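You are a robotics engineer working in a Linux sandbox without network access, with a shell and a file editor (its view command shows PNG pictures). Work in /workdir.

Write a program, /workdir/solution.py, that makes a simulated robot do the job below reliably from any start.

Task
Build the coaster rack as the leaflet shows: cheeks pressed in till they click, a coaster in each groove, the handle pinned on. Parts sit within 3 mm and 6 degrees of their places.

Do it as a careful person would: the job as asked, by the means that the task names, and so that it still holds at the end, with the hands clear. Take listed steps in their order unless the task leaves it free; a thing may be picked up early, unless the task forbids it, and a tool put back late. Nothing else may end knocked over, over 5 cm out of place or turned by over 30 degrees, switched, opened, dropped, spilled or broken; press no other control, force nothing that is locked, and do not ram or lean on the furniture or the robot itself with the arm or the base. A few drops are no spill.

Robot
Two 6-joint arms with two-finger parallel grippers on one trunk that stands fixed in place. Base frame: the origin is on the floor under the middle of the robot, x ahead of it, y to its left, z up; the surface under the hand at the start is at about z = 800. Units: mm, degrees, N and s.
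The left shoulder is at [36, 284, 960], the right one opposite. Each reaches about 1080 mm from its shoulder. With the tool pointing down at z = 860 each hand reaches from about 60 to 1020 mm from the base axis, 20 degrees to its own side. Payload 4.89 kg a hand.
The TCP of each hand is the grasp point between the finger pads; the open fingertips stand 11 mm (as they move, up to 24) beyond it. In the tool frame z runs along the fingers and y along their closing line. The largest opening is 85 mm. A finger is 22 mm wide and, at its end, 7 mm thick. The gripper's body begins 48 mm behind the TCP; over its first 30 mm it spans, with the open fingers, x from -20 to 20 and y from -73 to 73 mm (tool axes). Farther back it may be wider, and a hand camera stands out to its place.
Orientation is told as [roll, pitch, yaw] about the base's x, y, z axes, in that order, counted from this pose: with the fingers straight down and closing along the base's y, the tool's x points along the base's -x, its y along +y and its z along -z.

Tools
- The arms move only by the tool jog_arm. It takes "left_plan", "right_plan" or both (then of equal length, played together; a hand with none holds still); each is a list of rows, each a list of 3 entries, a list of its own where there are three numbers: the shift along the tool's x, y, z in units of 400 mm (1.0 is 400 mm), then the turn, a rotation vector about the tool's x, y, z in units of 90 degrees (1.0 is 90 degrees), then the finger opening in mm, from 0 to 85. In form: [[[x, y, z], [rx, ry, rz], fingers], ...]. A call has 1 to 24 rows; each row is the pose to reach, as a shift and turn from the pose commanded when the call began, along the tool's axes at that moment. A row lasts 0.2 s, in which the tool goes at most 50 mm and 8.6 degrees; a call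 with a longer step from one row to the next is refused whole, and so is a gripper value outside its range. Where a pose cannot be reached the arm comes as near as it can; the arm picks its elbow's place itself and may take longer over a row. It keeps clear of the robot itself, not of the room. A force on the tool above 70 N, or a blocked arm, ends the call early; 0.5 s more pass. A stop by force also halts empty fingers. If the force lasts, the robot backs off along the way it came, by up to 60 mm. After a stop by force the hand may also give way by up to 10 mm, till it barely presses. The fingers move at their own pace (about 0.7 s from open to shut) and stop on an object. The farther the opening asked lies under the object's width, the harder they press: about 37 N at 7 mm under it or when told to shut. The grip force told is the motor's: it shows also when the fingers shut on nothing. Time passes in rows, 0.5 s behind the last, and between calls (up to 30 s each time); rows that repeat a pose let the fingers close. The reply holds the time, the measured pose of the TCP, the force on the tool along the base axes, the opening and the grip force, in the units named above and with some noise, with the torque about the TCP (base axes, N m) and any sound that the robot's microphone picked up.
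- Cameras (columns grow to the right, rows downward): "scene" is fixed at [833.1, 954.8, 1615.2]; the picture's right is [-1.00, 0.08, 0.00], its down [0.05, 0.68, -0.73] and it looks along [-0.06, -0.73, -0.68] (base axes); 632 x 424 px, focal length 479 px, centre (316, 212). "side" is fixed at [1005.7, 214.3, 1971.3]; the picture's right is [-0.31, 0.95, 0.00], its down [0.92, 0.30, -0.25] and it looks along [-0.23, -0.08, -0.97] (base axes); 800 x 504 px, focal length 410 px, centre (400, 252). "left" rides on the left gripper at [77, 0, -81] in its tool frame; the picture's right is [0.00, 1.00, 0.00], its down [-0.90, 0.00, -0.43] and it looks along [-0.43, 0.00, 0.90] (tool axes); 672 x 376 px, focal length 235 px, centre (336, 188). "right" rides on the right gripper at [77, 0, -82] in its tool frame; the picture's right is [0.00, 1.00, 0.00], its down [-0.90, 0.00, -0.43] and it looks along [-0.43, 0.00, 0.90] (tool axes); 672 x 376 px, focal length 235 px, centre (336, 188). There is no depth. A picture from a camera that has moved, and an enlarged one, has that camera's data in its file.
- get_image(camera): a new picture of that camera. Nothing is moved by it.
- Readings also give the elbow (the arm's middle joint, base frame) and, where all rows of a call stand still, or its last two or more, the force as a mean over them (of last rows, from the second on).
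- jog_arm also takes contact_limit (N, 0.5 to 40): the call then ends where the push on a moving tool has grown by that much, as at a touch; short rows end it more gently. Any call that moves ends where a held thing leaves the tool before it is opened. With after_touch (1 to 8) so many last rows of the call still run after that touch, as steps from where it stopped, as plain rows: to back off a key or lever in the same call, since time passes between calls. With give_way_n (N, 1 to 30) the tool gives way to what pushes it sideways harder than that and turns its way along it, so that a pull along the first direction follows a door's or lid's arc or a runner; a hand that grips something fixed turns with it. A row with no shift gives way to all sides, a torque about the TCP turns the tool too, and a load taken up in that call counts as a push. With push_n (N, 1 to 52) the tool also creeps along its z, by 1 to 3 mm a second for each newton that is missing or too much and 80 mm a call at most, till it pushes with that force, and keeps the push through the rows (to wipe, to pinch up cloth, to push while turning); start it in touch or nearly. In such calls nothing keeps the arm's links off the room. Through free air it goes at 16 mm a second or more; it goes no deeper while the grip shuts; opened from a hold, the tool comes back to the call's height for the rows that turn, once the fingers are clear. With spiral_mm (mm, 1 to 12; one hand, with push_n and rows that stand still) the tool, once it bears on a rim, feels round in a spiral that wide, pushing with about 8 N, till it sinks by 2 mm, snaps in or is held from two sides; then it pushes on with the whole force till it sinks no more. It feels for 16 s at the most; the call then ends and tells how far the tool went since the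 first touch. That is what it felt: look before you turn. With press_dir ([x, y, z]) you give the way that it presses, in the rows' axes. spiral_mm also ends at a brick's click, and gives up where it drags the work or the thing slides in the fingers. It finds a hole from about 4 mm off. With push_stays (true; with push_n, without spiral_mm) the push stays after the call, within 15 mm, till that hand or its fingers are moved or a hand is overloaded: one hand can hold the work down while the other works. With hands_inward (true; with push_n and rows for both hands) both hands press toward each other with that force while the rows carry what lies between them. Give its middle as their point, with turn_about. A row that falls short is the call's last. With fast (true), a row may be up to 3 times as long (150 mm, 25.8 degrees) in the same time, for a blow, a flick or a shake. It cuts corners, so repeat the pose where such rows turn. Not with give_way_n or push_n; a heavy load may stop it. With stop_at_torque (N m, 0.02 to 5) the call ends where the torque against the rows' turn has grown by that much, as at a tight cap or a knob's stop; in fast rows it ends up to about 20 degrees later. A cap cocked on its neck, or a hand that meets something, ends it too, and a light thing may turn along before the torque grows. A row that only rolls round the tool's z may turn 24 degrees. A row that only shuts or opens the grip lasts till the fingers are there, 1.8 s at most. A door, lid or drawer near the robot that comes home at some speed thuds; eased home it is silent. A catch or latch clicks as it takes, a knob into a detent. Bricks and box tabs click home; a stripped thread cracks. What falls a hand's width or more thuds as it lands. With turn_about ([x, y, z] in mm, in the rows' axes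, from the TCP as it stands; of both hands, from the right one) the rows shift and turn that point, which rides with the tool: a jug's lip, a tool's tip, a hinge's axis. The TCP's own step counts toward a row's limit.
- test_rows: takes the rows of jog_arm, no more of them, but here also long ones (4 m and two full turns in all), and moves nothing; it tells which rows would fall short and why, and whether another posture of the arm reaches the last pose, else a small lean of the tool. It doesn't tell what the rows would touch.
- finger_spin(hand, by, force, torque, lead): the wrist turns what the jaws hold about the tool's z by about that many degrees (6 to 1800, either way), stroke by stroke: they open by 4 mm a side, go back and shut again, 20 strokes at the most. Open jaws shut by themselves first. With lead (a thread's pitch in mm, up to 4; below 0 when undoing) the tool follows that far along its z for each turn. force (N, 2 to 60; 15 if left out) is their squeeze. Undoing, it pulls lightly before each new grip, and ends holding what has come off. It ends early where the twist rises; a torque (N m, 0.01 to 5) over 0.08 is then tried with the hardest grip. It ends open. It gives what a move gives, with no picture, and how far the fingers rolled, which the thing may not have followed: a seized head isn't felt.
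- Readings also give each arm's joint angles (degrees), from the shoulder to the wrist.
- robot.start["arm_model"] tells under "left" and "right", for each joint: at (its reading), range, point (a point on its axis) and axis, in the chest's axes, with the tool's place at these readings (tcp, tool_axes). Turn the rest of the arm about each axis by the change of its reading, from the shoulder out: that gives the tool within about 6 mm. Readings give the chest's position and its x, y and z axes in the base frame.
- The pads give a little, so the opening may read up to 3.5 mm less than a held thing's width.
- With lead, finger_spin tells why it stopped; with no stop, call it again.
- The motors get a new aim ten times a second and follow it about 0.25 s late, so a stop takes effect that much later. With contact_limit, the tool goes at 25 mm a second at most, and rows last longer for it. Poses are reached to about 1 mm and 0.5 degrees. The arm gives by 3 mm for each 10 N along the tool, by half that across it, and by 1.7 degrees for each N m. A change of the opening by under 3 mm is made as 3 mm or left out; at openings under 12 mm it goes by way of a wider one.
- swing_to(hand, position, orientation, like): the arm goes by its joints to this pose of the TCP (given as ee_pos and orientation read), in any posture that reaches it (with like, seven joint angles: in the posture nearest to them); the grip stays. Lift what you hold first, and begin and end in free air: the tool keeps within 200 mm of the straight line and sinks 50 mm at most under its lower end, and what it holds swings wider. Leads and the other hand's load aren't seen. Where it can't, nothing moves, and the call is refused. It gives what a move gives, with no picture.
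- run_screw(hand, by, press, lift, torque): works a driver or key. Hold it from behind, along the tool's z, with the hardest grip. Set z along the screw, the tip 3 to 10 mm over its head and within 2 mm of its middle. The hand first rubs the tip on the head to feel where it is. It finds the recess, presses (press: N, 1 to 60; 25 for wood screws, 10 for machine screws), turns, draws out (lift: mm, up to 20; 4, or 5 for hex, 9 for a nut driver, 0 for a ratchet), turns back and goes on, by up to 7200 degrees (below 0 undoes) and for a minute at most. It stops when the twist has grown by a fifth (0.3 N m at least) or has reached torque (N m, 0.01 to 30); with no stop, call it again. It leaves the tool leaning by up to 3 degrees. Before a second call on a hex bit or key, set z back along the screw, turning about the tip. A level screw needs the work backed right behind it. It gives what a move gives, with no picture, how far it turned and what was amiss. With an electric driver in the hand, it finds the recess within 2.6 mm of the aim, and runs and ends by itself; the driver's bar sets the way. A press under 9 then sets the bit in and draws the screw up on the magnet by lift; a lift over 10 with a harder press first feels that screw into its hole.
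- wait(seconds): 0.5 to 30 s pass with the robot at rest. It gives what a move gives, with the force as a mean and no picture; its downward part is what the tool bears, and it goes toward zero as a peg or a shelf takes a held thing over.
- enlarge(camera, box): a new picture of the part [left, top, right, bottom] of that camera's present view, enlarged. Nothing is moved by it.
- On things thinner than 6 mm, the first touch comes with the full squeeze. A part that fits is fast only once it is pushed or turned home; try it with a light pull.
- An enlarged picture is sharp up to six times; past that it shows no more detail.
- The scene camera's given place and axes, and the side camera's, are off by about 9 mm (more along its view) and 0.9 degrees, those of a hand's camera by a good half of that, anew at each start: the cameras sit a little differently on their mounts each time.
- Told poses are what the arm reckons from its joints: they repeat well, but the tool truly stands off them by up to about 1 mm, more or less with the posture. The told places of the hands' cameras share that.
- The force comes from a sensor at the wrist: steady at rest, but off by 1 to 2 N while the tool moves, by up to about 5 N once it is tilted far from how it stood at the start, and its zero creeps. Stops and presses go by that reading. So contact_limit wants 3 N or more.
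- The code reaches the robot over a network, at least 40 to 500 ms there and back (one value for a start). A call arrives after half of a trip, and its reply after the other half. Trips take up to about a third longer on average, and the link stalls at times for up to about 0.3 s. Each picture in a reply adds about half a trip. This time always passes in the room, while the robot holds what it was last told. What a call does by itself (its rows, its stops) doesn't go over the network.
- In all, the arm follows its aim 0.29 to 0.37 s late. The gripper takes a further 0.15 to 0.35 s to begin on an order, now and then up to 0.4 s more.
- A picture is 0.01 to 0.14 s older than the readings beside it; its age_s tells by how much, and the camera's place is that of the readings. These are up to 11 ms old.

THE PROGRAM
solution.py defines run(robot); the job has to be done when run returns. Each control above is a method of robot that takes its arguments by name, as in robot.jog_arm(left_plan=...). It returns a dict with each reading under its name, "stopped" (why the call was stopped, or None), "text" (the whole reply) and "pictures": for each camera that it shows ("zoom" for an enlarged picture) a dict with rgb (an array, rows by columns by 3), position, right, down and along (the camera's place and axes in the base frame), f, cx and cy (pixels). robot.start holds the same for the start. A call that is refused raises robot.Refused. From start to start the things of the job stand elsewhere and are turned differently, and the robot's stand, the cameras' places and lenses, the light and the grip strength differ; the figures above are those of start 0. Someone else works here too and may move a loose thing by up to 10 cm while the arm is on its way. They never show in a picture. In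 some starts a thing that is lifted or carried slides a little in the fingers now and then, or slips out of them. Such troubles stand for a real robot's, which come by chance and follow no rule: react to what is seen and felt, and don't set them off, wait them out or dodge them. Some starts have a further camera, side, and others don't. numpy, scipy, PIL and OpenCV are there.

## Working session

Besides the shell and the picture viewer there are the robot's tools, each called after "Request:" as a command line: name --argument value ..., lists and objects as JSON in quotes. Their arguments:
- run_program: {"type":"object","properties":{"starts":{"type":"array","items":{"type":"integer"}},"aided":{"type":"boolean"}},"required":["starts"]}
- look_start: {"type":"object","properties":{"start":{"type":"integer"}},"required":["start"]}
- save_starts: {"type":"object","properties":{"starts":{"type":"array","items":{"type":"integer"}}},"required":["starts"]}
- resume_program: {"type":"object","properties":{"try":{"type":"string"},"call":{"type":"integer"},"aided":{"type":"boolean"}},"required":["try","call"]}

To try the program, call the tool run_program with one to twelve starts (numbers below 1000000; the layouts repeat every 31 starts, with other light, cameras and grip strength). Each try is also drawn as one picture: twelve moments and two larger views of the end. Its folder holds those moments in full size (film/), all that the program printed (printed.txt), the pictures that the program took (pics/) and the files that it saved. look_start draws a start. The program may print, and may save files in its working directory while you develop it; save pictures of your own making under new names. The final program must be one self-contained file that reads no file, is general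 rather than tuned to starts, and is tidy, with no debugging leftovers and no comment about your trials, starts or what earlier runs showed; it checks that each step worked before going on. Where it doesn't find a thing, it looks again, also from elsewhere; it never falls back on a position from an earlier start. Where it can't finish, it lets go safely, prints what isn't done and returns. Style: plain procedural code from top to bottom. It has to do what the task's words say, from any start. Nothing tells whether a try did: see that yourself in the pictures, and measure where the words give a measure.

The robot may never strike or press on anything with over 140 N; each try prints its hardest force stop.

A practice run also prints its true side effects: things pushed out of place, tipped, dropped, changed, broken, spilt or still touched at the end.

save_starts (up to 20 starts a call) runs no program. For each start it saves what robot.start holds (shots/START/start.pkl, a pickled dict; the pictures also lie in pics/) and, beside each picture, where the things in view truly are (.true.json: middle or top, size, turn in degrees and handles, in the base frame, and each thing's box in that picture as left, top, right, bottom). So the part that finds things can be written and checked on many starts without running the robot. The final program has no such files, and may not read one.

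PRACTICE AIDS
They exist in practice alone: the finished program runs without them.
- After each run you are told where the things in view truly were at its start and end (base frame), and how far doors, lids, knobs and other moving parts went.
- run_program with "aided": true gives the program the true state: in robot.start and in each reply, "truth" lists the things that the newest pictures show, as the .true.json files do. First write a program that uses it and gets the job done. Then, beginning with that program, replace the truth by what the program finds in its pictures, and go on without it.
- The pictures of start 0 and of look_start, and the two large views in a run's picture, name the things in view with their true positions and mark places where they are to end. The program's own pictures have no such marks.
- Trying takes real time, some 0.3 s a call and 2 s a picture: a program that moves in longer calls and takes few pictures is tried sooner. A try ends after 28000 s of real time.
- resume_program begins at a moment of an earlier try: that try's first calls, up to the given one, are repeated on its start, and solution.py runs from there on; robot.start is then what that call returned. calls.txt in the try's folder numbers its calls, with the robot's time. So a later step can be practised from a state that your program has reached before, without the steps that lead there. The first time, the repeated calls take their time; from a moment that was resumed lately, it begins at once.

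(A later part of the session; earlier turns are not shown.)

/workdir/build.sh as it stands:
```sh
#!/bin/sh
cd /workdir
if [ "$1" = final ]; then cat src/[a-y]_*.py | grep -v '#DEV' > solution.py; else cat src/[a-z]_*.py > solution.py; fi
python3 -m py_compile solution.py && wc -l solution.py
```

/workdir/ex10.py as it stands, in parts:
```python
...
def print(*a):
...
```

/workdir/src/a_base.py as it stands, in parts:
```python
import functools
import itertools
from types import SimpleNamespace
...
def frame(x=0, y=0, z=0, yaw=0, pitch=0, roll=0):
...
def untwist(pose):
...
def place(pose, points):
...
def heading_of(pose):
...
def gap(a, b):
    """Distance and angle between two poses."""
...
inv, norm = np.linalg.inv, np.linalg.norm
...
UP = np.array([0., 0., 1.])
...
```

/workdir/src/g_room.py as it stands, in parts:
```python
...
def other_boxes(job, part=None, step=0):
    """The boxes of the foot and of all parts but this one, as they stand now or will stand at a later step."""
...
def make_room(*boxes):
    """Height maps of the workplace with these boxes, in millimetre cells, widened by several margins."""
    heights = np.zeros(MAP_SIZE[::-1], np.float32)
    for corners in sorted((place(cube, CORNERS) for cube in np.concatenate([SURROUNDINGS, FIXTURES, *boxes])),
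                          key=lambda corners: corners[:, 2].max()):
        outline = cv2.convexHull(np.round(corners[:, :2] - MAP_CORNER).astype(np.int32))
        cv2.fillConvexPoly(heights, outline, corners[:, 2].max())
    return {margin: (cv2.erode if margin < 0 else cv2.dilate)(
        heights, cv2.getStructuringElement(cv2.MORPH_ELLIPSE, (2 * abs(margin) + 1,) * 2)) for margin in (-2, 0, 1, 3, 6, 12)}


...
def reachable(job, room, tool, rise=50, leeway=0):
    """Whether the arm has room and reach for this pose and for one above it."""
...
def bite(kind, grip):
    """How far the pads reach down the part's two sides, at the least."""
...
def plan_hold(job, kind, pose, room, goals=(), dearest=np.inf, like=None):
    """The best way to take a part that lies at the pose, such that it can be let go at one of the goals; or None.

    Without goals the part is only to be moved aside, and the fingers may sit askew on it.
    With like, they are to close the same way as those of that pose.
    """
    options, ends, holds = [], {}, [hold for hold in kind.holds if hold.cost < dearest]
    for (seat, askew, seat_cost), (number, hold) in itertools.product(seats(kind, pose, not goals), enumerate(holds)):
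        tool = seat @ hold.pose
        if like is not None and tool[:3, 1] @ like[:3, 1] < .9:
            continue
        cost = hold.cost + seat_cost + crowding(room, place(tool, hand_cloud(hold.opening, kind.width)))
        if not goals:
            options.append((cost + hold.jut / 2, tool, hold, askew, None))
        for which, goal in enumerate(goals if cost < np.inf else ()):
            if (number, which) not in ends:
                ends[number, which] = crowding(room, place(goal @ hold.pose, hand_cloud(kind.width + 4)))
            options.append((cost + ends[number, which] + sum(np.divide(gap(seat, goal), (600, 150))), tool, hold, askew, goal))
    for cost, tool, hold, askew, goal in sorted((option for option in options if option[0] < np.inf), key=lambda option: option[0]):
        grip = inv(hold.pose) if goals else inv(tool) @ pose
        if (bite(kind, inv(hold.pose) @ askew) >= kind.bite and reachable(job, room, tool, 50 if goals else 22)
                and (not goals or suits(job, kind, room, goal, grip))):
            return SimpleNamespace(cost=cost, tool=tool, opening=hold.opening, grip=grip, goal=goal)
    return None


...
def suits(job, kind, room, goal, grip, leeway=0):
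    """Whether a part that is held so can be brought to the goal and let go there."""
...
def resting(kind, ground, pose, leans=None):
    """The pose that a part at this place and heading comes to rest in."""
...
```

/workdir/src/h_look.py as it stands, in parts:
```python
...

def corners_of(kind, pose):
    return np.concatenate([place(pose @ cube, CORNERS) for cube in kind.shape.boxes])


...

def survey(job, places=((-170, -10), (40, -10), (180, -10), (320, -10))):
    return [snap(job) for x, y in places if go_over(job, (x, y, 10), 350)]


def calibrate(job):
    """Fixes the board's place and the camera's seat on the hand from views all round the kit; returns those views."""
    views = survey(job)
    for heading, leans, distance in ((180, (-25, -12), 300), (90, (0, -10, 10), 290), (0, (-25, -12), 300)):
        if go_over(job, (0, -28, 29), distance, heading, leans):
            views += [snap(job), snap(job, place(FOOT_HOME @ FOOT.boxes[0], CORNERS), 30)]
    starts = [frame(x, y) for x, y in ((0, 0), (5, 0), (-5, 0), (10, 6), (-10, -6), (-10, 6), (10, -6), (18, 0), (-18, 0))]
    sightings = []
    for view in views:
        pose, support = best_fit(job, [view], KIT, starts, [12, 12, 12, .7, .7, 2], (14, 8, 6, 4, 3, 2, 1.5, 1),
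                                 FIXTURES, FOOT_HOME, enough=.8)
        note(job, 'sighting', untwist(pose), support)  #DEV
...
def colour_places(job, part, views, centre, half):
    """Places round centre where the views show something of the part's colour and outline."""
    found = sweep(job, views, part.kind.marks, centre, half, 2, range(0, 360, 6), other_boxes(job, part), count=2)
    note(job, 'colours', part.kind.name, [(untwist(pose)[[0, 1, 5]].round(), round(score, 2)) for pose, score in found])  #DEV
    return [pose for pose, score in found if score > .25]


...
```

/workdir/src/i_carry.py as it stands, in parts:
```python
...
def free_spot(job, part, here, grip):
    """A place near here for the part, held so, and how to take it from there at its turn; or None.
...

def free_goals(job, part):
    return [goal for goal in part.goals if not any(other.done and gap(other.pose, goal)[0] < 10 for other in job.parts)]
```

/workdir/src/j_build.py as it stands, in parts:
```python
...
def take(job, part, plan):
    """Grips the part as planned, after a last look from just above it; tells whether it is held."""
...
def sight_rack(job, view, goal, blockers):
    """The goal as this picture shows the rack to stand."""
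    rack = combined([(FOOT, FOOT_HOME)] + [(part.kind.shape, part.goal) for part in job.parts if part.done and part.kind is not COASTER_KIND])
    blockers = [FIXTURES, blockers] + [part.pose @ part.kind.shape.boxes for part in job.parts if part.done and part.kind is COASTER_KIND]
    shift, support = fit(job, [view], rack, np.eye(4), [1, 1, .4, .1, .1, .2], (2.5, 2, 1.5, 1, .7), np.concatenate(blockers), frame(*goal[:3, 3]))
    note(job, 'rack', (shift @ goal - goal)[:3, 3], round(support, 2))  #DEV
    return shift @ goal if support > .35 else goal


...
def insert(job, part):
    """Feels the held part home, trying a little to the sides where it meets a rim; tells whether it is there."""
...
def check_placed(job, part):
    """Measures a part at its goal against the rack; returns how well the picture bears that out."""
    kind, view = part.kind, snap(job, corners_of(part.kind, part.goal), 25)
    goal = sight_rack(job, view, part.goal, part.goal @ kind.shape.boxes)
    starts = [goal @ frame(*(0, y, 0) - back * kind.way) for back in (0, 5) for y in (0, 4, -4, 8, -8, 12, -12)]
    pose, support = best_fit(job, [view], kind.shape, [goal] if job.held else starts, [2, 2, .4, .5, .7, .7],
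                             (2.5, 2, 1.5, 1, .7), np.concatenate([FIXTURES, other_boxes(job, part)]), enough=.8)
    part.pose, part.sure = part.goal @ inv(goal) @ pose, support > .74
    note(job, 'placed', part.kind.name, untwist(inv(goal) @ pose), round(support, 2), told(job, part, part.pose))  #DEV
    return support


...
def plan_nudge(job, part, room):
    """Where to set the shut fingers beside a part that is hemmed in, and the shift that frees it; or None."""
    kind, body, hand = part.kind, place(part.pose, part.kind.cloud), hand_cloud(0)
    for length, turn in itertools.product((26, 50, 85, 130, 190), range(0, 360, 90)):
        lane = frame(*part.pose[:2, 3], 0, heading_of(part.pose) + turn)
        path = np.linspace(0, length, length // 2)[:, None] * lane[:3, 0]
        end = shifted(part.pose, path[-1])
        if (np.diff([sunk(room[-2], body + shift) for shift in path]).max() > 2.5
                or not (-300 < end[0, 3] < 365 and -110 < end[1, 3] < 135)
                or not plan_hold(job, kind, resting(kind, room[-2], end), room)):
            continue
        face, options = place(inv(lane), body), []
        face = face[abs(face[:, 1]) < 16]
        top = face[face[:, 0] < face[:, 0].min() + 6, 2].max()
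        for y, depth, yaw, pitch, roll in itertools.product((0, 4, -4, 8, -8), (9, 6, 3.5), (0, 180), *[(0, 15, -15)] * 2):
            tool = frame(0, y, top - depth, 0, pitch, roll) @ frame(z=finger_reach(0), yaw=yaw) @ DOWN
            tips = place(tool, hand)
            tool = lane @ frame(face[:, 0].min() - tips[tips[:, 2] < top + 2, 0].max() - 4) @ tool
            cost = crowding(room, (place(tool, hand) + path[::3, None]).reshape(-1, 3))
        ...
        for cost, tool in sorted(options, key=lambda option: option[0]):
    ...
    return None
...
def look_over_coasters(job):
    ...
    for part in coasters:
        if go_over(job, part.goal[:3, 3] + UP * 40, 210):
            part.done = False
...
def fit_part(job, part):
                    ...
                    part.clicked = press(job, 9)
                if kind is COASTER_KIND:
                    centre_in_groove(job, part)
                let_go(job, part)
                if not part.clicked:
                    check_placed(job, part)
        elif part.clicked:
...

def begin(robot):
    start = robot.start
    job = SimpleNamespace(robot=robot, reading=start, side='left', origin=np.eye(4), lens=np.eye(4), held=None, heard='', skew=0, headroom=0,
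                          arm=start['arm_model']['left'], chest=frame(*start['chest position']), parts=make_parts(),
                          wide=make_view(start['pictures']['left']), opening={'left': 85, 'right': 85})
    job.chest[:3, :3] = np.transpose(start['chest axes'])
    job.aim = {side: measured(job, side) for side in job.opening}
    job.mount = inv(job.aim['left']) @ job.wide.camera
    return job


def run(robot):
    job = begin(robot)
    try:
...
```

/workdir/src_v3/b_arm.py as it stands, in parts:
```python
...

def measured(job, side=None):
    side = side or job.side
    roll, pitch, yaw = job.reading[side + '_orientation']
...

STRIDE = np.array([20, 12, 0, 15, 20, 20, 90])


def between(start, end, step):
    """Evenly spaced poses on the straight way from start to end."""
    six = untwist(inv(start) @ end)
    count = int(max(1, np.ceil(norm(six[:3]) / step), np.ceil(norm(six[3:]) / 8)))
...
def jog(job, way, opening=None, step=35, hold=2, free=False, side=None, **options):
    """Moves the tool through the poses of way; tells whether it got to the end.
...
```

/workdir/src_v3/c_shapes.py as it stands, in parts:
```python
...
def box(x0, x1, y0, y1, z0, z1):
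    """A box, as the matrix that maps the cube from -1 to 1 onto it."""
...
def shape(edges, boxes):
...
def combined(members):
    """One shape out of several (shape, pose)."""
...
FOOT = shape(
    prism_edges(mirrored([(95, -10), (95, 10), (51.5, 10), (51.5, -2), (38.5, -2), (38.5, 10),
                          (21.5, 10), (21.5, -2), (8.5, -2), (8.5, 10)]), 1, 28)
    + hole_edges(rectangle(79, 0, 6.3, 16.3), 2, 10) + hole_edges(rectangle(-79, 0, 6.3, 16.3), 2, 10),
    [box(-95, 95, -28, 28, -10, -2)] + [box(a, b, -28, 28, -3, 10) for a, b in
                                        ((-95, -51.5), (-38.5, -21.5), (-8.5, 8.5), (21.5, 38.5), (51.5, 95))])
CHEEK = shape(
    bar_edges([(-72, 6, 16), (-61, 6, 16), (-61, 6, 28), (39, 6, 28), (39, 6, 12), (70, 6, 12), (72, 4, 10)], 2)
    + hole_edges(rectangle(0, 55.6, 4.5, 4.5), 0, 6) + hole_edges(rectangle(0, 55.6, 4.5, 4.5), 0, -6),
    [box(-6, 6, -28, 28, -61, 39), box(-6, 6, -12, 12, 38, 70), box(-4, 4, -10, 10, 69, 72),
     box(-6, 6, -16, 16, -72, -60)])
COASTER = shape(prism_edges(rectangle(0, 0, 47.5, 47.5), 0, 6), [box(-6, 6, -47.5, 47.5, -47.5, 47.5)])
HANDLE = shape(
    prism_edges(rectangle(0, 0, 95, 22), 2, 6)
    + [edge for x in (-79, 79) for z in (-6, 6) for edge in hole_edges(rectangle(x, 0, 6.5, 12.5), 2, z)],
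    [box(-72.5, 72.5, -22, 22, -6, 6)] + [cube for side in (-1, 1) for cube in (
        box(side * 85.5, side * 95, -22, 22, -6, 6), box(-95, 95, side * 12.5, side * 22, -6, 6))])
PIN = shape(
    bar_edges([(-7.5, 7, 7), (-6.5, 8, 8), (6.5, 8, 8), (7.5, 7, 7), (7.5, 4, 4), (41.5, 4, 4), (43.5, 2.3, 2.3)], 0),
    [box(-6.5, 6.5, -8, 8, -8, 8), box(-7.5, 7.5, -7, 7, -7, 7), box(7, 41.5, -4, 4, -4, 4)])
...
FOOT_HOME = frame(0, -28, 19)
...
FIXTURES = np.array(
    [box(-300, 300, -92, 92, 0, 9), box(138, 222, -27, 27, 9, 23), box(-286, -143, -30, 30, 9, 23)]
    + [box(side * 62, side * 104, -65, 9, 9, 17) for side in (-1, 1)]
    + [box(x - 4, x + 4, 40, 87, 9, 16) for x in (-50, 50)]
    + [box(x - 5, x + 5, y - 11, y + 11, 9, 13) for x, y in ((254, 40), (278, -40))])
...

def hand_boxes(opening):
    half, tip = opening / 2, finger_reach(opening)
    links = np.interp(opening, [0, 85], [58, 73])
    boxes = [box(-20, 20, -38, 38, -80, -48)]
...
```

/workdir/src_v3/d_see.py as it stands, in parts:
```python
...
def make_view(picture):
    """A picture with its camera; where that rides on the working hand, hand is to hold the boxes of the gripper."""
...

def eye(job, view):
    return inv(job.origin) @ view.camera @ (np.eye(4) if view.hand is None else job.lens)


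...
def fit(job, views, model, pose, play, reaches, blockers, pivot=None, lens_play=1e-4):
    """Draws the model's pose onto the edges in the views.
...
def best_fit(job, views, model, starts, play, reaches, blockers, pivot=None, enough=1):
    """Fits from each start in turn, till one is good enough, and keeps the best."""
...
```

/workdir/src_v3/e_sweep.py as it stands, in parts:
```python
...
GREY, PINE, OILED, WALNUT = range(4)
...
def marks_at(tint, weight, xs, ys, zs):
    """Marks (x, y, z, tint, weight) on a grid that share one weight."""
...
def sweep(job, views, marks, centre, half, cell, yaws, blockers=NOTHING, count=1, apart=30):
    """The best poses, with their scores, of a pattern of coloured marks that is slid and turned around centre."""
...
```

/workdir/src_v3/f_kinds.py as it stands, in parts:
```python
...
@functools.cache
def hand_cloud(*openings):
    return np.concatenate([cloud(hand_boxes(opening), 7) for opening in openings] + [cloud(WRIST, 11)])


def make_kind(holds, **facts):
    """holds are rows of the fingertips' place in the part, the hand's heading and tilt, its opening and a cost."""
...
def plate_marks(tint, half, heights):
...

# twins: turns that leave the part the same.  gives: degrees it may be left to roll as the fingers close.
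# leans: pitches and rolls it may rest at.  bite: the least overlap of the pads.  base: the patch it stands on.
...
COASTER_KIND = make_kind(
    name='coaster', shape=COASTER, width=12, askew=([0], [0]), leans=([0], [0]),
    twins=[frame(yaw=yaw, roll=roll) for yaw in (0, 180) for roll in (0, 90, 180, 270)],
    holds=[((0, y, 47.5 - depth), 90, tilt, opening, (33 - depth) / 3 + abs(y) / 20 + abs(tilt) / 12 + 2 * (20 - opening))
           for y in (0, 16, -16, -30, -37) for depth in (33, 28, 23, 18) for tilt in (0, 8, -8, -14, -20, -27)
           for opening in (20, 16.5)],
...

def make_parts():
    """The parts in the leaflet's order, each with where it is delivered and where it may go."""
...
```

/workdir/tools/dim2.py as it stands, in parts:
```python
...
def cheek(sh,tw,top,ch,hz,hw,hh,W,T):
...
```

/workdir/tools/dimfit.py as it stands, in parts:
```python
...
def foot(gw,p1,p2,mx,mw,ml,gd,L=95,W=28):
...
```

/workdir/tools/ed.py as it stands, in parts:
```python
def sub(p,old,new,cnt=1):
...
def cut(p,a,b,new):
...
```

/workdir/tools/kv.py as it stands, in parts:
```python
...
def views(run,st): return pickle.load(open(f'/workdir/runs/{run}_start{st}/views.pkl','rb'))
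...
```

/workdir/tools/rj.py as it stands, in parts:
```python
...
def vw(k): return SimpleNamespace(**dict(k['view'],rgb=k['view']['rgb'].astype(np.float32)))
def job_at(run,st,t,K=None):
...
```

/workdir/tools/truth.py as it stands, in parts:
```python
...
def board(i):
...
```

View /workdir/view/a.png

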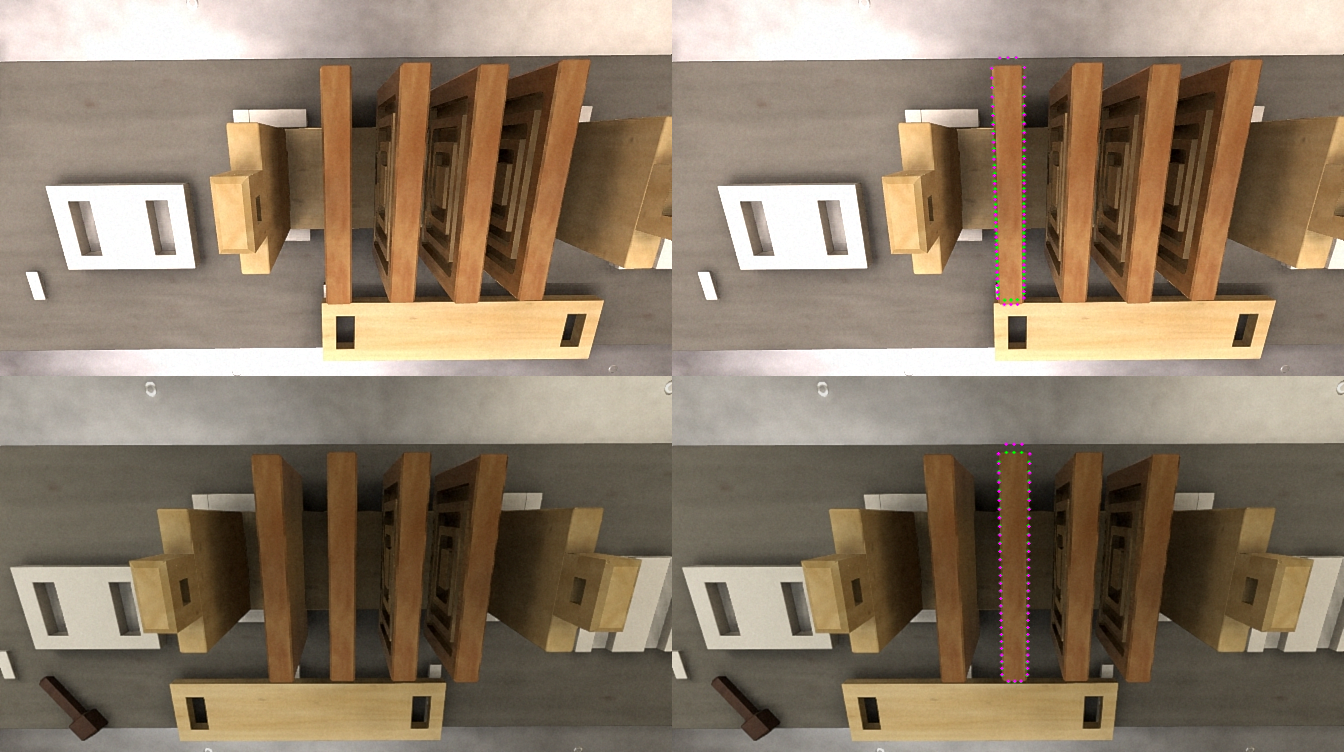

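```bash
cd /workdir; cat > t27.py <<'EOF'
exec(open('tools/rj.py').read())
import re,multiprocessing
def note(*a): pass
def sight(job, vs, goal, blockers):
    rack = combined([(FOOT, FOOT_HOME)] + [(part.kind.shape, part.goal) for part in job.parts if part.done and part.kind is not COASTER_KIND])
    blockers = [FIXTURES, blockers] + [part.pose @ part.kind.shape.boxes for part in job.parts if part.done and part.kind is COASTER_KIND]
    shift, support = fit(job, vs, rack, np.eye(4), [1, 1, .4, .1, .1, .2], (2.5, 2, 1.5, 1, .7), np.concatenate(blockers), frame(*goal[:3, 3]))
    return shift @ goal if support > .35 else goal
def check(job,part,vs):
    kind=part.kind
    goal = sight(job, vs, part.goal, part.goal @ part.kind.shape.boxes)
    blockers = np.concatenate([FIXTURES, other_boxes(job, part)])
    starts=[goal@frame(0,y,0) for y in (0,4,-4,8,-8,12,-12)]
    p,s=best_fit(job, vs, kind.shape, starts, [2, 2, .4, .5, .7, .7], (2.5, 2, 1.5, 1, .7), blockers, enough=.8)
    return untwist(inv(goal)@p),s
def one(a):
    run,st=a; K=views(run,st); out=[]
    ks=[k for k in K if k['held'] is None and sum(k['done'][:6])==5 and not k['done'][6] and k['done'][5]+k['done'][2]>=1]
    ts=[float(l.split()[0]) for l in open(f'runs/{run}_start{st}/log.txt') if ' placed coaster' in l]
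    ks=[k for k in ks if any(abs(k['t']-t)<.06 for t in ts) and k['tool'][2,3]>200]
    ks=ks[-4:] if st not in (77,80,105) else ks[:2]
    if len(ks)<2: return [f'{st} few']
    k=ks[0]; job=job_at(run,st,k['t'],[k])
    th=k['truth']; foot=[t for t in th if t['name']=='rack foot'][0]; F=inv(frame(*foot['centre'],foot['yaw']))
    flip=1 if abs((foot['yaw']-heading_of(job.origin)+180)%360-180)<90 else -1
    cs=[place(F,t['centre'])*[flip,flip,1] for t in th if t['name']=='oiled coaster']
    for part in job.parts[2:6]:
        part.goal=part.goals[0]; part.done=True
    for part in job.parts[2:6]:
        part.done=False
        tr=min(cs,key=lambda c:abs(c[0]-part.goal[0,3]))
        r=[check(job,part,[vw(k) for k in sel]) for sel in ([ks[0]],[ks[1]],ks[:2],ks)]
        part.done=True
        out.append('%d x%4.0f true y %4.1f | '%(st,part.goal[0,3],tr[1])+' | '.join('%4.1f %.2f'%(o[1],s) for o,s in r))
    return [str([k['tool'][:3,3].round() for k in ks])]+out
with multiprocessing.Pool(2) as P:
    for o in P.map(one,[('028',s) for s in (75,77,78,79,80,81,82,84,85,90,105,71)]):
        for l in o[1:]: print(l[:170])
EOF
time python3 t27.py
```

```text
75 x  45 true y  0.0 | -0.0 0.84 | -0.1 0.76 |  0.1 0.81 |  0.5 0.81
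75 x -45 true y -0.7 | -0.6 0.71 | -0.3 0.81 | -0.4 0.72 |  0.0 0.74
75 x  15 true y  0.0 |  0.2 0.80 |  0.0 0.70 |  0.2 0.73 |  0.4 0.80
75 x -15 true y -1.4 | -1.1 0.72 | -1.1 0.83 | -1.0 0.74 | -0.8 0.76
77 x  45 true y  0.7 |  1.2 0.86 |  1.1 0.74 |  1.2 0.79 |  1.2 0.79
77 x -45 true y  0.0 |  0.3 0.70 | -1.3 0.76 |  0.2 0.79 |  0.2 0.79
77 x  15 true y  0.0 |  0.8 0.80 |  0.8 0.88 |  1.0 0.80 |  1.0 0.80
77 x -15 true y -0.7 | -1.2 0.70 | -0.2 0.84 | -0.0 0.82 | -0.0 0.82
78 x  45 true y -0.0 | -0.4 0.87 | -0.5 0.69 | -0.3 0.77 |  0.0 0.77
78 x -45 true y  0.7 | -0.1 0.75 |  0.1 0.84 |  0.2 0.81 |  0.5 0.74
78 x  15 true y -0.7 |  0.1 0.77 | -0.1 0.78 |  0.3 0.68 |  0.3 0.77
78 x -15 true y  0.7 |  0.9 0.75 |  0.9 0.83 |  1.0 0.72 |  1.1 0.79
79 x  45 true y  0.7 | -0.1 0.90 | -0.0 0.81 |  0.0 0.84 |  0.1 0.79
79 x -45 true y -1.4 | -1.7 0.65 | -1.5 0.89 | -1.5 0.75 | -1.5 0.73
79 x  15 true y  0.0 |  0.3 0.80 | -0.1 0.78 | -0.0 0.79 | -0.0 0.82
79 x -15 true y  0.7 |  0.1 0.68 |  0.0 0.85 |  0.0 0.74 |  0.1 0.78
80 x  45 true y  0.0 |  0.6 0.83 |  0.2 0.70 |  0.5 0.73 |  0.5 0.73
80 x -45 true y  0.0 |  0.2 0.66 |  0.4 0.78 |  0.5 0.71 |  0.5 0.71
80 x  15 true y -1.0 | -0.4 0.76 |  0.0 0.67 |  0.3 0.66 |  0.3 0.66
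80 x -15 true y -1.0 |  0.9 0.66 |  0.1 0.79 |  0.3 0.69 |  0.3 0.69
81 x  45 true y  0.0 |  0.1 0.84 |  0.2 0.75 |  0.2 0.81 |  0.5 0.80
81 x -45 true y -0.7 | -0.6 0.63 | -0.5 0.75 | -0.6 0.70 | -0.4 0.72
81 x  15 true y  0.7 |  0.4 0.79 |  0.5 0.71 |  0.4 0.73 |  0.7 0.81
81 x -15 true y -0.7 | -0.1 0.69 |  0.0 0.85 |  0.0 0.78 |  0.2 0.79
82 x  45 true y  0.0 | -0.6 0.76 | -0.6 0.86 | -0.6 0.84 | -0.5 0.81
82 x -45 true y -1.0 | -0.4 0.71 | -0.3 0.82 | -0.4 0.75 |  0.1 0.75
82 x  15 true y  1.0 |  1.0 0.79 |  0.8 0.75 |  1.2 0.77 |  1.2 0.78
82 x -15 true y  0.0 |  0.5 0.72 |  0.6 0.78 |  0.5 0.75 |  0.5 0.76
84 x  45 true y -0.0 | -0.2 0.91 | -0.5 0.72 | -0.4 0.76 |  0.1 0.72
84 x -45 true y  0.0 |  0.3 0.79 |  0.2 0.85 |  0.0 0.76 |  0.5 0.77
84 x  15 true y  0.0 |  0.2 0.76 |  0.0 0.68 |  0.4 0.68 |  0.4 0.73
84 x -15 true y  0.7 |  1.0 0.77 |  0.9 0.81 |  1.2 0.69 |  1.1 0.71
85 x  45 true y  0.0 |  0.4 0.71 |  0.3 0.66 |  0.5 0.69 |  0.5 0.75
85 x -45 true y -0.7 | -1.1 0.77 | -1.1 0.80 | -1.1 0.76 | -0.9 0.76
85 x  15 true y  0.7 |  1.1 0.76 |  1.2 0.80 |  1.3 0.66 |  1.4 0.73
85 x -15 true y  0.0 |  0.9 0.71 |  0.7 0.80 |  0.4 0.75 |  0.7 0.76
90 x  45 true y -2.1 | -2.5 0.81 |  0.4 0.69 |  0.4 0.64 |  1.0 0.70
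90 x -45 true y  0.0 |  0.1 0.72 |  0.2 0.80 |  0.2 0.77 |  0.6 0.75
90 x  15 true y  1.4 |  1.0 0.79 |  0.7 0.72 |  1.2 0.75 |  1.1 0.80
90 x -15 true y  0.7 |  0.5 0.78 |  0.4 0.83 |  0.4 0.75 |  0.6 0.78
105 x  45 true y  0.7 | -1.8 0.67 |  0.5 0.76 |  0.3 0.76 |  0.3 0.76
105 x -45 true y -1.4 | -1.5 0.66 |  0.1 0.82 |  0.2 0.68 |  0.2 0.68
105 x  15 true y -0.7 |  0.2 0.73 | -1.7 0.67 |  0.5 0.74 |  0.5 0.74
105 x -15 true y  0.7 |  1.0 0.77 |  1.0 0.87 |  1.1 0.78 |  1.1 0.78
71 x  45 true y  0.0 | -0.1 0.86 | -0.3 0.72 | -0.2 0.81 |  0.2 0.80
71 x -45 true y -0.7 | -0.9 0.67 | -0.8 0.81 | -0.8 0.73 | -0.4 0.77
71 x  15 true y -0.7 | -0.5 0.85 | -0.3 0.71 | -0.5 0.80 | -0.3 0.83
71 x -15 true y  0.0 |  0.6 0.82 |  0.5 0.87 |  0.7 0.80 |  0.8 0.81
real	0m17.458s
user	0m32.253s
sys	0m0.695s
```

```bash
cd /workdir; cp -r src src_v4; cat tools/ed.py; python3 - <<'EOF'
import sys; sys.path.insert(0,'tools')
from ed import *
sub('j_',"""    starts = [goal @ frame(*(0, y, 0) - back * kind.way) for back in (0, 5) for y in (0, 4, -4, 8, -8, 12, -12)]
""","""    shifts = [(0, y, 0) for y in (0, 4, -4, 8, -8, 12, -12)] if kind is COASTER_KIND else np.outer((0, -3, -6), kind.way)
    starts = [goal @ frame(*shift) for shift in shifts]
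""")
sub('j_',"part.goal[:3, 3] + UP * 40, 210","part.goal[:3, 3] + (0, 30, 40), 210")
EOF
./build.sh
```

```text
def sub(p,old,new,cnt=1):
    p='/workdir/src/'+[f for f in __import__('os').listdir('/workdir/src') if f.startswith(p)][0]
    s=open(p).read()
    assert old in s,(p,old)
    open(p,'w').write(s.replace(old,new,cnt))
def cut(p,a,b,new):
    p='/workdir/src/'+[f for f in __import__('os').listdir('/workdir/src') if f.startswith(p)][0]
    s=open(p).read(); i=s.index(a); j=s.index(b,i) if b else len(s)
    open(p,'w').write(s[:i]+new+s[j:])
1529 solution.py
```

```bash
cd /workdir; for f in src/[a-y]_*.py; do grep -v '#DEV' $f | awk -v f=$f 'length>120{print f":"NR": "length}' ; done | awk -F: '{c[$1]++} END{for(k in c) print k, c[k]}'; cat src/[a-y]_*.py | grep -v '#DEV' | awk 'length>120' ; python3 -m pyflakes --version; python3 -m black --version
```

```text
src/c_shapes.py 1
src/h_look.py 4
src/g_room.py 5
src/d_see.py 2
src/j_build.py 10
src/i_carry.py 5
src/f_kinds.py 8
WRIST = np.array([box(-42, 42, -42, 42, -190, -78), box(40, 100, -18, 18, -120, -76), box(-60, -36, -15, 15, -125, -80)])
    counts = np.where(facing.max(0) > .03, np.minimum(np.maximum(length // 7, np.minimum(length // 3.5, 3)), 30), 0).astype(int)
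    votes = np.take_along_axis(cv2.GaussianBlur(np.minimum(steps, 1.5), (0, 1), max(1.5, reach / 10)), columns, 1).mean(0)
    marks=plate_marks(PINE, 20, (40, 75, 110)), bite=14, footprint=(10, 20), base=(10, 20), perch=9, fall=0, plain=99, stands=True, stretch=3, way=-UP, lead=21, sideways=np.eye(3)[[0, 1]])
    holds=[((0, y, 47.5 - depth), 90, tilt, opening, (33 - depth) / 3 + abs(y) / 20 + abs(tilt) / 12 + 2 * (20 - opening))
    marks=plate_marks(OILED, 40, (30, 60, 90)), bite=12, footprint=(9, 48), base=(9, 24), perch=9, fall=0, plain=99, stands=True, stretch=4, way=-UP, lead=22, sideways=np.eye(3)[[0, 1]] * [1, .3, 1])
    name='handle', shape=HANDLE, width=44, askew=([3, 9, 15, 21, 27], [0]), leans=(range(-12, 13, 2), range(-36, 37, 3)),
    bite=3.5, footprint=(95, 22), base=(7, 12), perch=23, fall=16, plain=3.5, stands=False, stretch=20, way=-UP, lead=42, sideways=np.eye(3)[[0, 1]])
    name='pin', shape=PIN, width=16, askew=([10, 25, 45], [0, -18, 18, -36, 36]), leans=(range(-11, 28, 2), range(-45, 45, 9)),
    holds=[((-5, 0, z), heading, tilt, opening, (z + 4) / 2 + (180 - heading) / 120 + abs(tilt) / 12 + (30 - opening) / 5)
    bite=3.5, footprint=(50, 16), base=(50, 16), perch=9, fall=5, plain=1.6, stands=False, stretch=20, way=np.array([1., 0, 0]), lead=43, sideways=np.eye(3)[[2, 1]] * 1.3)
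        heights, cv2.getStructuringElement(cv2.MORPH_ELLIPSE, (2 * abs(margin) + 1,) * 2)) for margin in (-2, 0, 1, 3, 6, 12)}
                    yield (twin @ frame(roll=-ease, yaw=yaw), inv(frame(roll=np.clip(ease, -free, free) - ease, yaw=yaw)),
            options.append((cost + ends[number, which] + sum(np.divide(gap(seat, goal), (600, 150))), tool, hold, askew, goal))
    for cost, tool, hold, askew, goal in sorted((option for option in options if option[0] < np.inf), key=lambda option: option[0]):
    poses = [frame(*pose[:2, 3], 0, heading_of(pose), pitch, roll) for pitch, roll in itertools.product(*leans or kind.leans)]
    starts = [frame(x, y) for x, y in ((0, 0), (5, 0), (-5, 0), (10, 6), (-10, -6), (-10, 6), (10, -6), (18, 0), (-18, 0))]
        starts += [resting(kind, room[0], near, ([pitch], [roll])) for pitch in kind.leans[0][::3] for roll in kind.leans[1][::2]]
    pose, support = best_fit(job, views, kind.shape, starts, [6, 6, 6, 12, 8, 8], (4, 3, 2, 1.5, 1, .7), blockers, enough=.85)
    for places in (((-170, -10), (40, -10), (180, -10), (320, -10)), ((300, 70), (110, 80), (-120, 70), (-60, -90), (240, -90))):
    pairs = ((index[:, :-1], index[:, 1:]), (index[:-1], index[1:]), (index[:-1, :-1], index[1:, 1:]), (index[:-1, 1:], index[1:, :-1]))
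    seen, support = best_fit(job, [view], kind.shape, starts, [1.2, 1.5, 1.2, .8, 1, .4], (2, 1.2, .8, .6), blockers, pads, .87)
        slid, better = best_fit(job, [view], kind.shape, starts, [4, 1, 4, 2, 3, .4], (2.5, 2, 1.5, 1, .7), blockers, pads, .85)
    under = np.array([(x, y, 0) for x in np.linspace(-length, length, length + 1) for y in np.linspace(-width, width, 9)])
    spot = free_spot(job, part, job.aim[job.side] @ job.grip, job.grip) or SimpleNamespace(pose=part.pose, plan=None, lift=0)
    jog(job, [tool @ frame(z=-25), tool @ frame(z=-8)], step=5, hold=0, contact_limit=6) and jog(job, [tool], step=2.5, contact_limit=5)
    rack = combined([(FOOT, FOOT_HOME)] + [(part.kind.shape, part.goal) for part in job.parts if part.done and part.kind is not COASTER_KIND])
    blockers = [FIXTURES, blockers] + [part.pose @ part.kind.shape.boxes for part in job.parts if part.done and part.kind is COASTER_KIND]
    shift, support = fit(job, [view], rack, np.eye(4), [1, 1, .4, .1, .1, .2], (2.5, 2, 1.5, 1, .7), np.concatenate(blockers), frame(*goal[:3, 3]))
    """Finds the mortise with one corner of the tilted cheek, draws that into the mortise's corner and rights the cheek."""
    return jog(job, [tool(-2.4, depth - .7, 1), tool(2.2, depth - .9, 1), tool(2.2, depth - 2.4, .8), tool(1.5, depth - 3.4, .5),
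        goal = sight_rack(job, view, part.goal, measured(job) @ grip @ kind.shape.boxes) @ frame(*feeler @ kind.sideways)
    shifts = [(0, y, 0) for y in (0, 4, -4, 8, -8, 12, -12)] if kind is COASTER_KIND else np.outer((0, -3, -6), kind.way)
        for y, depth, yaw, pitch, roll in itertools.product((0, 4, -4, 8, -8), (9, 6, 3.5), (0, 180), *[(0, 15, -15)] * 2):
    job = SimpleNamespace(robot=robot, reading=start, side='left', origin=np.eye(4), lens=np.eye(4), held=None, heard='', skew=0, headroom=0,
python3.13: No module named pyflakes
python3.13: No module named black
```

```bash
cd /workdir; python3 - <<'EOF'
import sys; sys.path.insert(0,'tools')
from ed import *
sub('a_','import functools\n','''"""Builds the coaster rack: cheeks, coasters, handle and pins, in the leaflet's order.

The left arm does the work while the right one keeps out of the way. Its camera
finds the kit, and models of the parts are fitted to the edges in its pictures.
Each part is measured before it is taken, in the fingers and at its place, and
is found and taken anew where it has slid, fallen or been moved.

Poses are 4 x 4 matrices in millimetres. Once the kit is found, they count from
the middle of its board.
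"""
import functools
''')
# ---- arm
sub('b_','''def measured(job, side=None):
''','''STRIDE = np.array([20, 12, 0, 15, 20, 20, 90])


def measured(job, side=None):
    """The tool's pose by the last reading."""
''')
sub('b_','''

STRIDE = np.array([20, 12, 0, 15, 20, 20, 90])


def between''','''

def between''')
# ---- shapes
sub('c_',"WRIST = np.array([box(-42, 42, -42, 42, -190, -78), box(40, 100, -18, 18, -120, -76), box(-60, -36, -15, 15, -125, -80)])",
"WRIST = np.array([box(-42, 42, -42, 42, -190, -78), box(40, 100, -18, 18, -120, -76),\n                  box(-60, -36, -15, 15, -125, -80)])")
sub('c_','def hand_boxes(opening):\n','def hand_boxes(opening):\n    """The gripper\'s body, links and fingers in the tool\'s frame."""\n')
# ---- see
sub('d_',"""    counts = np.where(facing.max(0) > .03, np.minimum(np.maximum(length // 7, np.minimum(length // 3.5, 3)), 30), 0).astype(int)
""","""    counts = np.clip(length // 7, np.minimum(length // 3.5, 3), 30).astype(int) * (facing.max(0) > .03)
""")
sub('d_',"""    votes = np.take_along_axis(cv2.GaussianBlur(np.minimum(steps, 1.5), (0, 1), max(1.5, reach / 10)), columns, 1).mean(0)
""","""    steps = cv2.GaussianBlur(np.minimum(steps, 1.5), (0, 1), max(1.5, reach / 10))
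    votes = np.take_along_axis(steps, columns, 1).mean(0)
""")
sub('d_','def eye(job, view):\n','def eye(job, view):\n    """The pose of the view\'s camera, with the correction of its seat on the hand."""\n')
# ---- kinds
cut('f_','# twins: turns','def make_parts','''# width: between the faces that the fingers take.   twins: turns that leave the part the same.
# bite: the least overlap of the pads.              askew: rolls and yaws by which the fingers may sit off square.
# stands: whether it stands on edge.                leans: pitches and rolls that it may come to rest at.
# footprint: half sizes of its underside.           base: how far out it has to be borne at each corner.
# perch: the highest top that it may be set on.     fall: from how far above a spot it may be let go.
# plain: the cost up to which a hold is easy.       stretch: rows between two checks while it is carried low.
# way, lead: direction and length of its way home.  sideways: the axes across that way, as far as it has play.
CHEEK_KIND = make_kind(
    name='cheek', shape=CHEEK, width=12, twins=[frame(), frame(yaw=180)], bite=14, askew=([0], [0]),
    stands=True, leans=([0], [0]), footprint=(10, 20), base=(10, 20), perch=9, fall=0, plain=99, stretch=3,
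    way=-UP, lead=21, sideways=np.array([[1, 0, 0], [0, 1, 0]]),
    holds=[((0, 0, 36), 90, tilt, 26, -tilt / 4) for tilt in (0, -8, -16)],
    marks=plate_marks(PINE, 20, (40, 75, 110)))
COASTER_KIND = make_kind(
    name='coaster', shape=COASTER, width=12, bite=12, askew=([0], [0]),
    twins=[frame(yaw=yaw, roll=roll) for yaw in (0, 180) for roll in (0, 90, 180, 270)],
    stands=True, leans=([0], [0]), footprint=(9, 48), base=(9, 24), perch=9, fall=0, plain=99, stretch=4,
    way=-UP, lead=22, sideways=np.array([[1, 0, 0], [0, .3, 0]]),
    holds=[((0, y, 47.5 - depth), 90, tilt, opening,
            (33 - depth) / 3 + abs(y) / 20 + abs(tilt) / 12 + 2 * (20 - opening))
           for y in (0, 16, -16, -30, -37) for depth in (33, 28, 23, 18) for tilt in (0, 8, -8, -14, -20, -27)
           for opening in (20, 16.5)],
    marks=plate_marks(OILED, 40, (30, 60, 90)))
HANDLE_KIND = make_kind(
    name='handle', shape=HANDLE, width=44, bite=3.5, askew=([3, 9, 15, 21, 27], [0]),
    twins=[frame(yaw=yaw, roll=roll) for yaw in (0, 180) for roll in (0, 180)],
    stands=False, leans=(range(-12, 13, 2), range(-36, 37, 3)), footprint=(95, 22), base=(7, 12), perch=23, fall=16,
    plain=3.5, stretch=20, way=-UP, lead=42, sideways=np.array([[1, 0, 0], [0, 1, 0]]),
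    holds=[((x, 0, z), heading, tilt, opening, abs(x) / (20 if (x > 0) == (heading > 0) else 10)
            + .7 * max(0, z + 3) + (z + 11) / 6 + abs(tilt) / 10 + (55 - opening) / 3)
           for x in (0, -20, 20, -38, 38, -55, 55, -72, 72) for z in (-3, -1, 1, -5.5, -8, -11) for heading in (0, 180)
           for tilt in (0, -14, 14) for opening in (55, 50)],
    marks=np.concatenate([marks_at(PINE, .7, range(-90, 91, 10), (-15, -5, 5, 15), (20,)),
                          marks_at(PINE, -.15, range(-90, 91, 10), (-32, 32), (20,)),
                          marks_at(PINE, -.15, (-104, 104), (-15, -5, 5, 15), (20,))]))
PIN_KIND = make_kind(
    name='pin', shape=PIN, width=16, bite=3.5, askew=([10, 25, 45], [0, -18, 18, -36, 36]),
    twins=[frame(roll=roll) for roll in (0, 90, 180, 270)],
    stands=False, leans=(range(-11, 28, 2), range(-45, 45, 9)), footprint=(50, 16), base=(50, 16), perch=9, fall=5,
    plain=1.6, stretch=20, way=np.array([1., 0, 0]), lead=43, sideways=np.array([[0, 0, 1.3], [0, 1.3, 0]]),
    holds=[((-5, 0, z), heading, tilt, opening,
            (z + 4) / 2 + (180 - heading) / 120 + abs(tilt) / 12 + (30 - opening) / 5)
           for z in (-4, -2, 0, 2, 3.5) for heading in (180, 0) for tilt in range(-50, 51, 10) for opening in (30, 23)],
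    marks=np.concatenate([marks_at(WALNUT, .35, (-5, 0, 5), (-6, -2, 2, 6), (13,)),
                          marks_at(WALNUT, .35, range(10, 39, 3), (-1.5, 1.5), (13,)),
                          marks_at(WALNUT, -.15, range(15, 44, 4), (-9, 9), (13,)),
                          marks_at(WALNUT, -.075, (-6, 0, 6), (-15, 15), (13,)),
                          marks_at(WALNUT, -.075, (-15, 52), (-5, 0, 5), (13,))]))


''')
sub('f_','def hand_cloud(*openings):\n','def hand_cloud(*openings):\n    """Points all over the wrist and over the gripper at these openings."""\n')
# ---- room
sub('g_',"""    return {margin: (cv2.erode if margin < 0 else cv2.dilate)(
        heights, cv2.getStructuringElement(cv2.MORPH_ELLIPSE, (2 * abs(margin) + 1,) * 2)) for margin in (-2, 0, 1, 3, 6, 12)}
""","""    room = {}
    for margin in (-2, 0, 1, 3, 6, 12):
        disc = cv2.getStructuringElement(cv2.MORPH_ELLIPSE, (2 * abs(margin) + 1,) * 2)
        room[margin] = cv2.erode(heights, disc) if margin < 0 else cv2.dilate(heights, disc)
    return room
""")
sub('g_',"""                    yield (twin @ frame(roll=-ease, yaw=yaw), inv(frame(roll=np.clip(ease, -free, free) - ease, yaw=yaw)),
                           (abs(ease) + abs(yaw)) / 8 + abs(roll - ease) / 20)
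""","""                    askew = inv(frame(roll=np.clip(ease, -free, free) - ease, yaw=yaw))
                    yield twin @ frame(roll=-ease, yaw=yaw), askew, (abs(ease) + abs(yaw)) / 8 + abs(roll - ease) / 20
""")
sub('g_',"""        if not goals:
            options.append((cost + hold.jut / 2, tool, hold, askew, None))
        for which, goal in enumerate(goals if cost < np.inf else ()):
""","""        if cost == np.inf:
            continue
        if not goals:
            options.append((cost + hold.jut / 2, tool, hold, askew, None))
        for which, goal in enumerate(goals):
""")
sub('g_',"""            options.append((cost + ends[number, which] + sum(np.divide(gap(seat, goal), (600, 150))), tool, hold, askew, goal))
    for cost, tool, hold, askew, goal in sorted((option for option in options if option[0] < np.inf), key=lambda option: option[0]):
        grip = inv(hold.pose) if goals else inv(tool) @ pose
        if (bite(kind, inv(hold.pose) @ askew) >= kind.bite and reachable(job, room, tool, 50 if goals else 22)
                and (not goals or suits(job, kind, room, goal, grip))):
""","""            distance, angle = gap(seat, goal)
            options.append((cost + ends[number, which] + distance / 600 + angle / 150, tool, hold, askew, goal))
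    for cost, tool, hold, askew, goal in sorted(options, key=lambda option: option[0]):
        grip = inv(hold.pose) if goals else inv(tool) @ pose
        if (cost < np.inf and bite(kind, inv(hold.pose) @ askew) >= kind.bite
                and reachable(job, room, tool, 50 if goals else 22)
                and (not goals or suits(job, kind, room, goal, grip))):
""")
sub('g_',"""    poses = [frame(*pose[:2, 3], 0, heading_of(pose), pitch, roll) for pitch, roll in itertools.product(*leans or kind.leans)]
""","""    poses = [frame(*pose[:2, 3], 0, heading_of(pose), *lean) for lean in itertools.product(*leans or kind.leans)]
""")
# ---- look
sub('h_','''def corners_of''','''# Two sets of places to look at, each of which covers the free stretch of the bench.
ROUNDS = (((-170, -10), (40, -10), (180, -10), (320, -10)),
          ((300, 70), (110, 80), (-120, 70), (-60, -90), (240, -90)))


def corners_of''')
sub('h_',"def survey(job, places=((-170, -10), (40, -10), (180, -10), (320, -10))):","def survey(job, places):")
sub('h_',"    views = survey(job)\n","    views = survey(job, ROUNDS[0])\n")
sub('h_',"    for places in (((-170, -10), (40, -10), (180, -10), (320, -10)), ((300, 70), (110, 80), (-120, 70), (-60, -90), (240, -90))):","    for places in ROUNDS:")
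sub('h_',"""    starts = [frame(x, y) for x, y in ((0, 0), (5, 0), (-5, 0), (10, 6), (-10, -6), (-10, 6), (10, -6), (18, 0), (-18, 0))]
    sightings = []
""","""    shifts = (0, 0), (5, 0), (-5, 0), (10, 6), (-10, -6), (-10, 6), (10, -6), (18, 0), (-18, 0)
    starts, sightings = [frame(*shift) for shift in shifts], []
""")
sub('h_',"""        starts += [resting(kind, room[0], near, ([pitch], [roll])) for pitch in kind.leans[0][::3] for roll in kind.leans[1][::2]]
    pose, support = best_fit(job, views, kind.shape, starts, [6, 6, 6, 12, 8, 8], (4, 3, 2, 1.5, 1, .7), blockers, enough=.85)
""","""        for pitch, roll in itertools.product(kind.leans[0][::3], kind.leans[1][::2]):
            starts += [resting(kind, room[0], near, ([pitch], [roll]))]
    pose, support = best_fit(job, views, kind.shape, starts, [6, 6, 6, 12, 8, 8], (4, 3, 2, 1.5, 1, .7), blockers,
                             enough=.85)
""")
sub('h_','''    found = sweep(job, views, part.kind.marks''','''    if not views:
        return []
    found = sweep(job, views, part.kind.marks''')
# ---- carry
sub('i_',"""    pairs = ((index[:, :-1], index[:, 1:]), (index[:-1], index[1:]), (index[:-1, :-1], index[1:, 1:]), (index[:-1, 1:], index[1:, :-1]))
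""","""    pairs = ((index[:, :-1], index[:, 1:]), (index[:-1], index[1:]),
             (index[:-1, :-1], index[1:, 1:]), (index[:-1, 1:], index[1:, :-1]))
""")
sub('i_',"""[1.2, 1.5, 1.2, .8, 1, .4], (2, 1.2, .8, .6), blockers, pads, .87)""","""[1.2, 1.5, 1.2, .8, 1, .4], (2, 1.2, .8, .6),
                             blockers, pads, enough=.87)""")
sub('i_',"""[4, 1, 4, 2, 3, .4], (2.5, 2, 1.5, 1, .7), blockers, pads, .85)""","""[4, 1, 4, 2, 3, .4], (2.5, 2, 1.5, 1, .7),
                                blockers, pads, enough=.85)""")
sub('i_',"""    under = np.array([(x, y, 0) for x in np.linspace(-length, length, length + 1) for y in np.linspace(-width, width, 9)])
""","""    under = np.array([(x, y, 0) for x in range(-length, length + 1, 2) for y in np.linspace(-width, width, 9)])
""")
sub('i_',"""    spot = free_spot(job, part, job.aim[job.side] @ job.grip, job.grip) or SimpleNamespace(pose=part.pose, plan=None, lift=0)
""","""    spot = free_spot(job, part, job.aim[job.side] @ job.grip, job.grip)
    if spot is None:
        spot = SimpleNamespace(pose=part.pose, plan=None, lift=0)
""")
sub('i_','def free_goals(job, part):\n','def free_goals(job, part):\n    """The part\'s goals at which no other part sits yet."""\n')
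# ---- build
sub('j_',"""    jog(job, [tool @ frame(z=-25), tool @ frame(z=-8)], step=5, hold=0, contact_limit=6) and jog(job, [tool], step=2.5, contact_limit=5)
""","""    if jog(job, [tool @ frame(z=-25), tool @ frame(z=-8)], step=5, hold=0, contact_limit=6):
        jog(job, [tool], step=2.5, contact_limit=5)
""")
cut('j_',"    rack = combined([(FOOT, FOOT_HOME)]","    note(job, 'rack'","""    members, blockers = [(FOOT, FOOT_HOME)], [FIXTURES, blockers]
    for part in job.parts:
        if part.done and part.kind is COASTER_KIND:
            blockers.append(part.pose @ part.kind.shape.boxes)
        elif part.done:
            members.append((part.kind.shape, part.goal))
    shift, support = fit(job, [view], combined(members), np.eye(4), [1, 1, .4, .1, .1, .2], (2.5, 2, 1.5, 1, .7),
                         np.concatenate(blockers), frame(*goal[:3, 3]))
""")
sub('j_','"""Finds the mortise with one corner of the tilted cheek, draws that into the mortise\'s corner and rights the cheek."""','"""Dips one corner of the tilted cheek into the mortise, draws it into the corner there and rights the cheek."""')
sub('j_',"""    return jog(job, [tool(-2.4, depth - .7, 1), tool(2.2, depth - .9, 1), tool(2.2, depth - 2.4, .8), tool(1.5, depth - 3.4, .5),
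                     tool(.5, depth - 4.4, 0)], step=2, hold=0, contact_limit=12)
""","""    way = [tool(along, depth - deeper, share)
           for along, deeper, share in ((-2.4, .7, 1), (2.2, .9, 1), (2.2, 2.4, .8), (1.5, 3.4, .5), (.5, 4.4, 0))]
    return jog(job, way, step=2, hold=0, contact_limit=12)
""")
sub('j_',"""        goal = sight_rack(job, view, part.goal, measured(job) @ grip @ kind.shape.boxes) @ frame(*feeler @ kind.sideways)
""","""        goal = sight_rack(job, view, part.goal, measured(job) @ grip @ kind.shape.boxes)
        goal = goal @ frame(*feeler @ kind.sideways)
""")
sub('j_',"""    shifts = [(0, y, 0) for y in (0, 4, -4, 8, -8, 12, -12)] if kind is COASTER_KIND else np.outer((0, -3, -6), kind.way)
    starts = [goal @ frame(*shift) for shift in shifts]
""","""    if kind is COASTER_KIND:
        starts = [goal @ frame(y=along) for along in (0, 4, -4, 8, -8, 12, -12)]
    else:
        starts = [goal @ frame(*-kind.way * short) for short in (0, 3, 6)]
""")
sub('j_',"""        for y, depth, yaw, pitch, roll in itertools.product((0, 4, -4, 8, -8), (9, 6, 3.5), (0, 180), *[(0, 15, -15)] * 2):
""","""        for y, depth, yaw, pitch, roll in itertools.product((0, 4, -4, 8, -8), (9, 6, 3.5), (0, 180), leans, leans):
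""")
sub('j_',"    kind, body, hand = part.kind, place(part.pose, part.kind.cloud), hand_cloud(0)\n","    kind, body, hand, leans = part.kind, place(part.pose, part.kind.cloud), hand_cloud(0), (0, 15, -15)\n")
cut('j_',"def begin(robot):","    job.chest[:3, :3]",'''def begin(robot):
    """All that the program knows and keeps track of."""
    start = robot.start
    job = SimpleNamespace(
        robot=robot, reading=start, heard='', side='left', parts=make_parts(),
        arm=start['arm_model']['left'], chest=frame(*start['chest position']), opening={'left': 85, 'right': 85},
        origin=np.eye(4),  # the frame that poses count from
        wide=make_view(start['pictures']['left']),
        lens=np.eye(4),  # how the hand's camera truly sits on its mount
        held=None, grip=None,  # the part in the fingers, and its pose in the tool's frame
        skew=0,  # how far the middle between the pads lies off the TCP
        headroom=0)  # how much higher than planned to carry, after a snag
''')
EOF
./build.sh; cat src/[a-y]_*.py | grep -v '#DEV' | awk 'length>120'
```

```text
1596 solution.py
```

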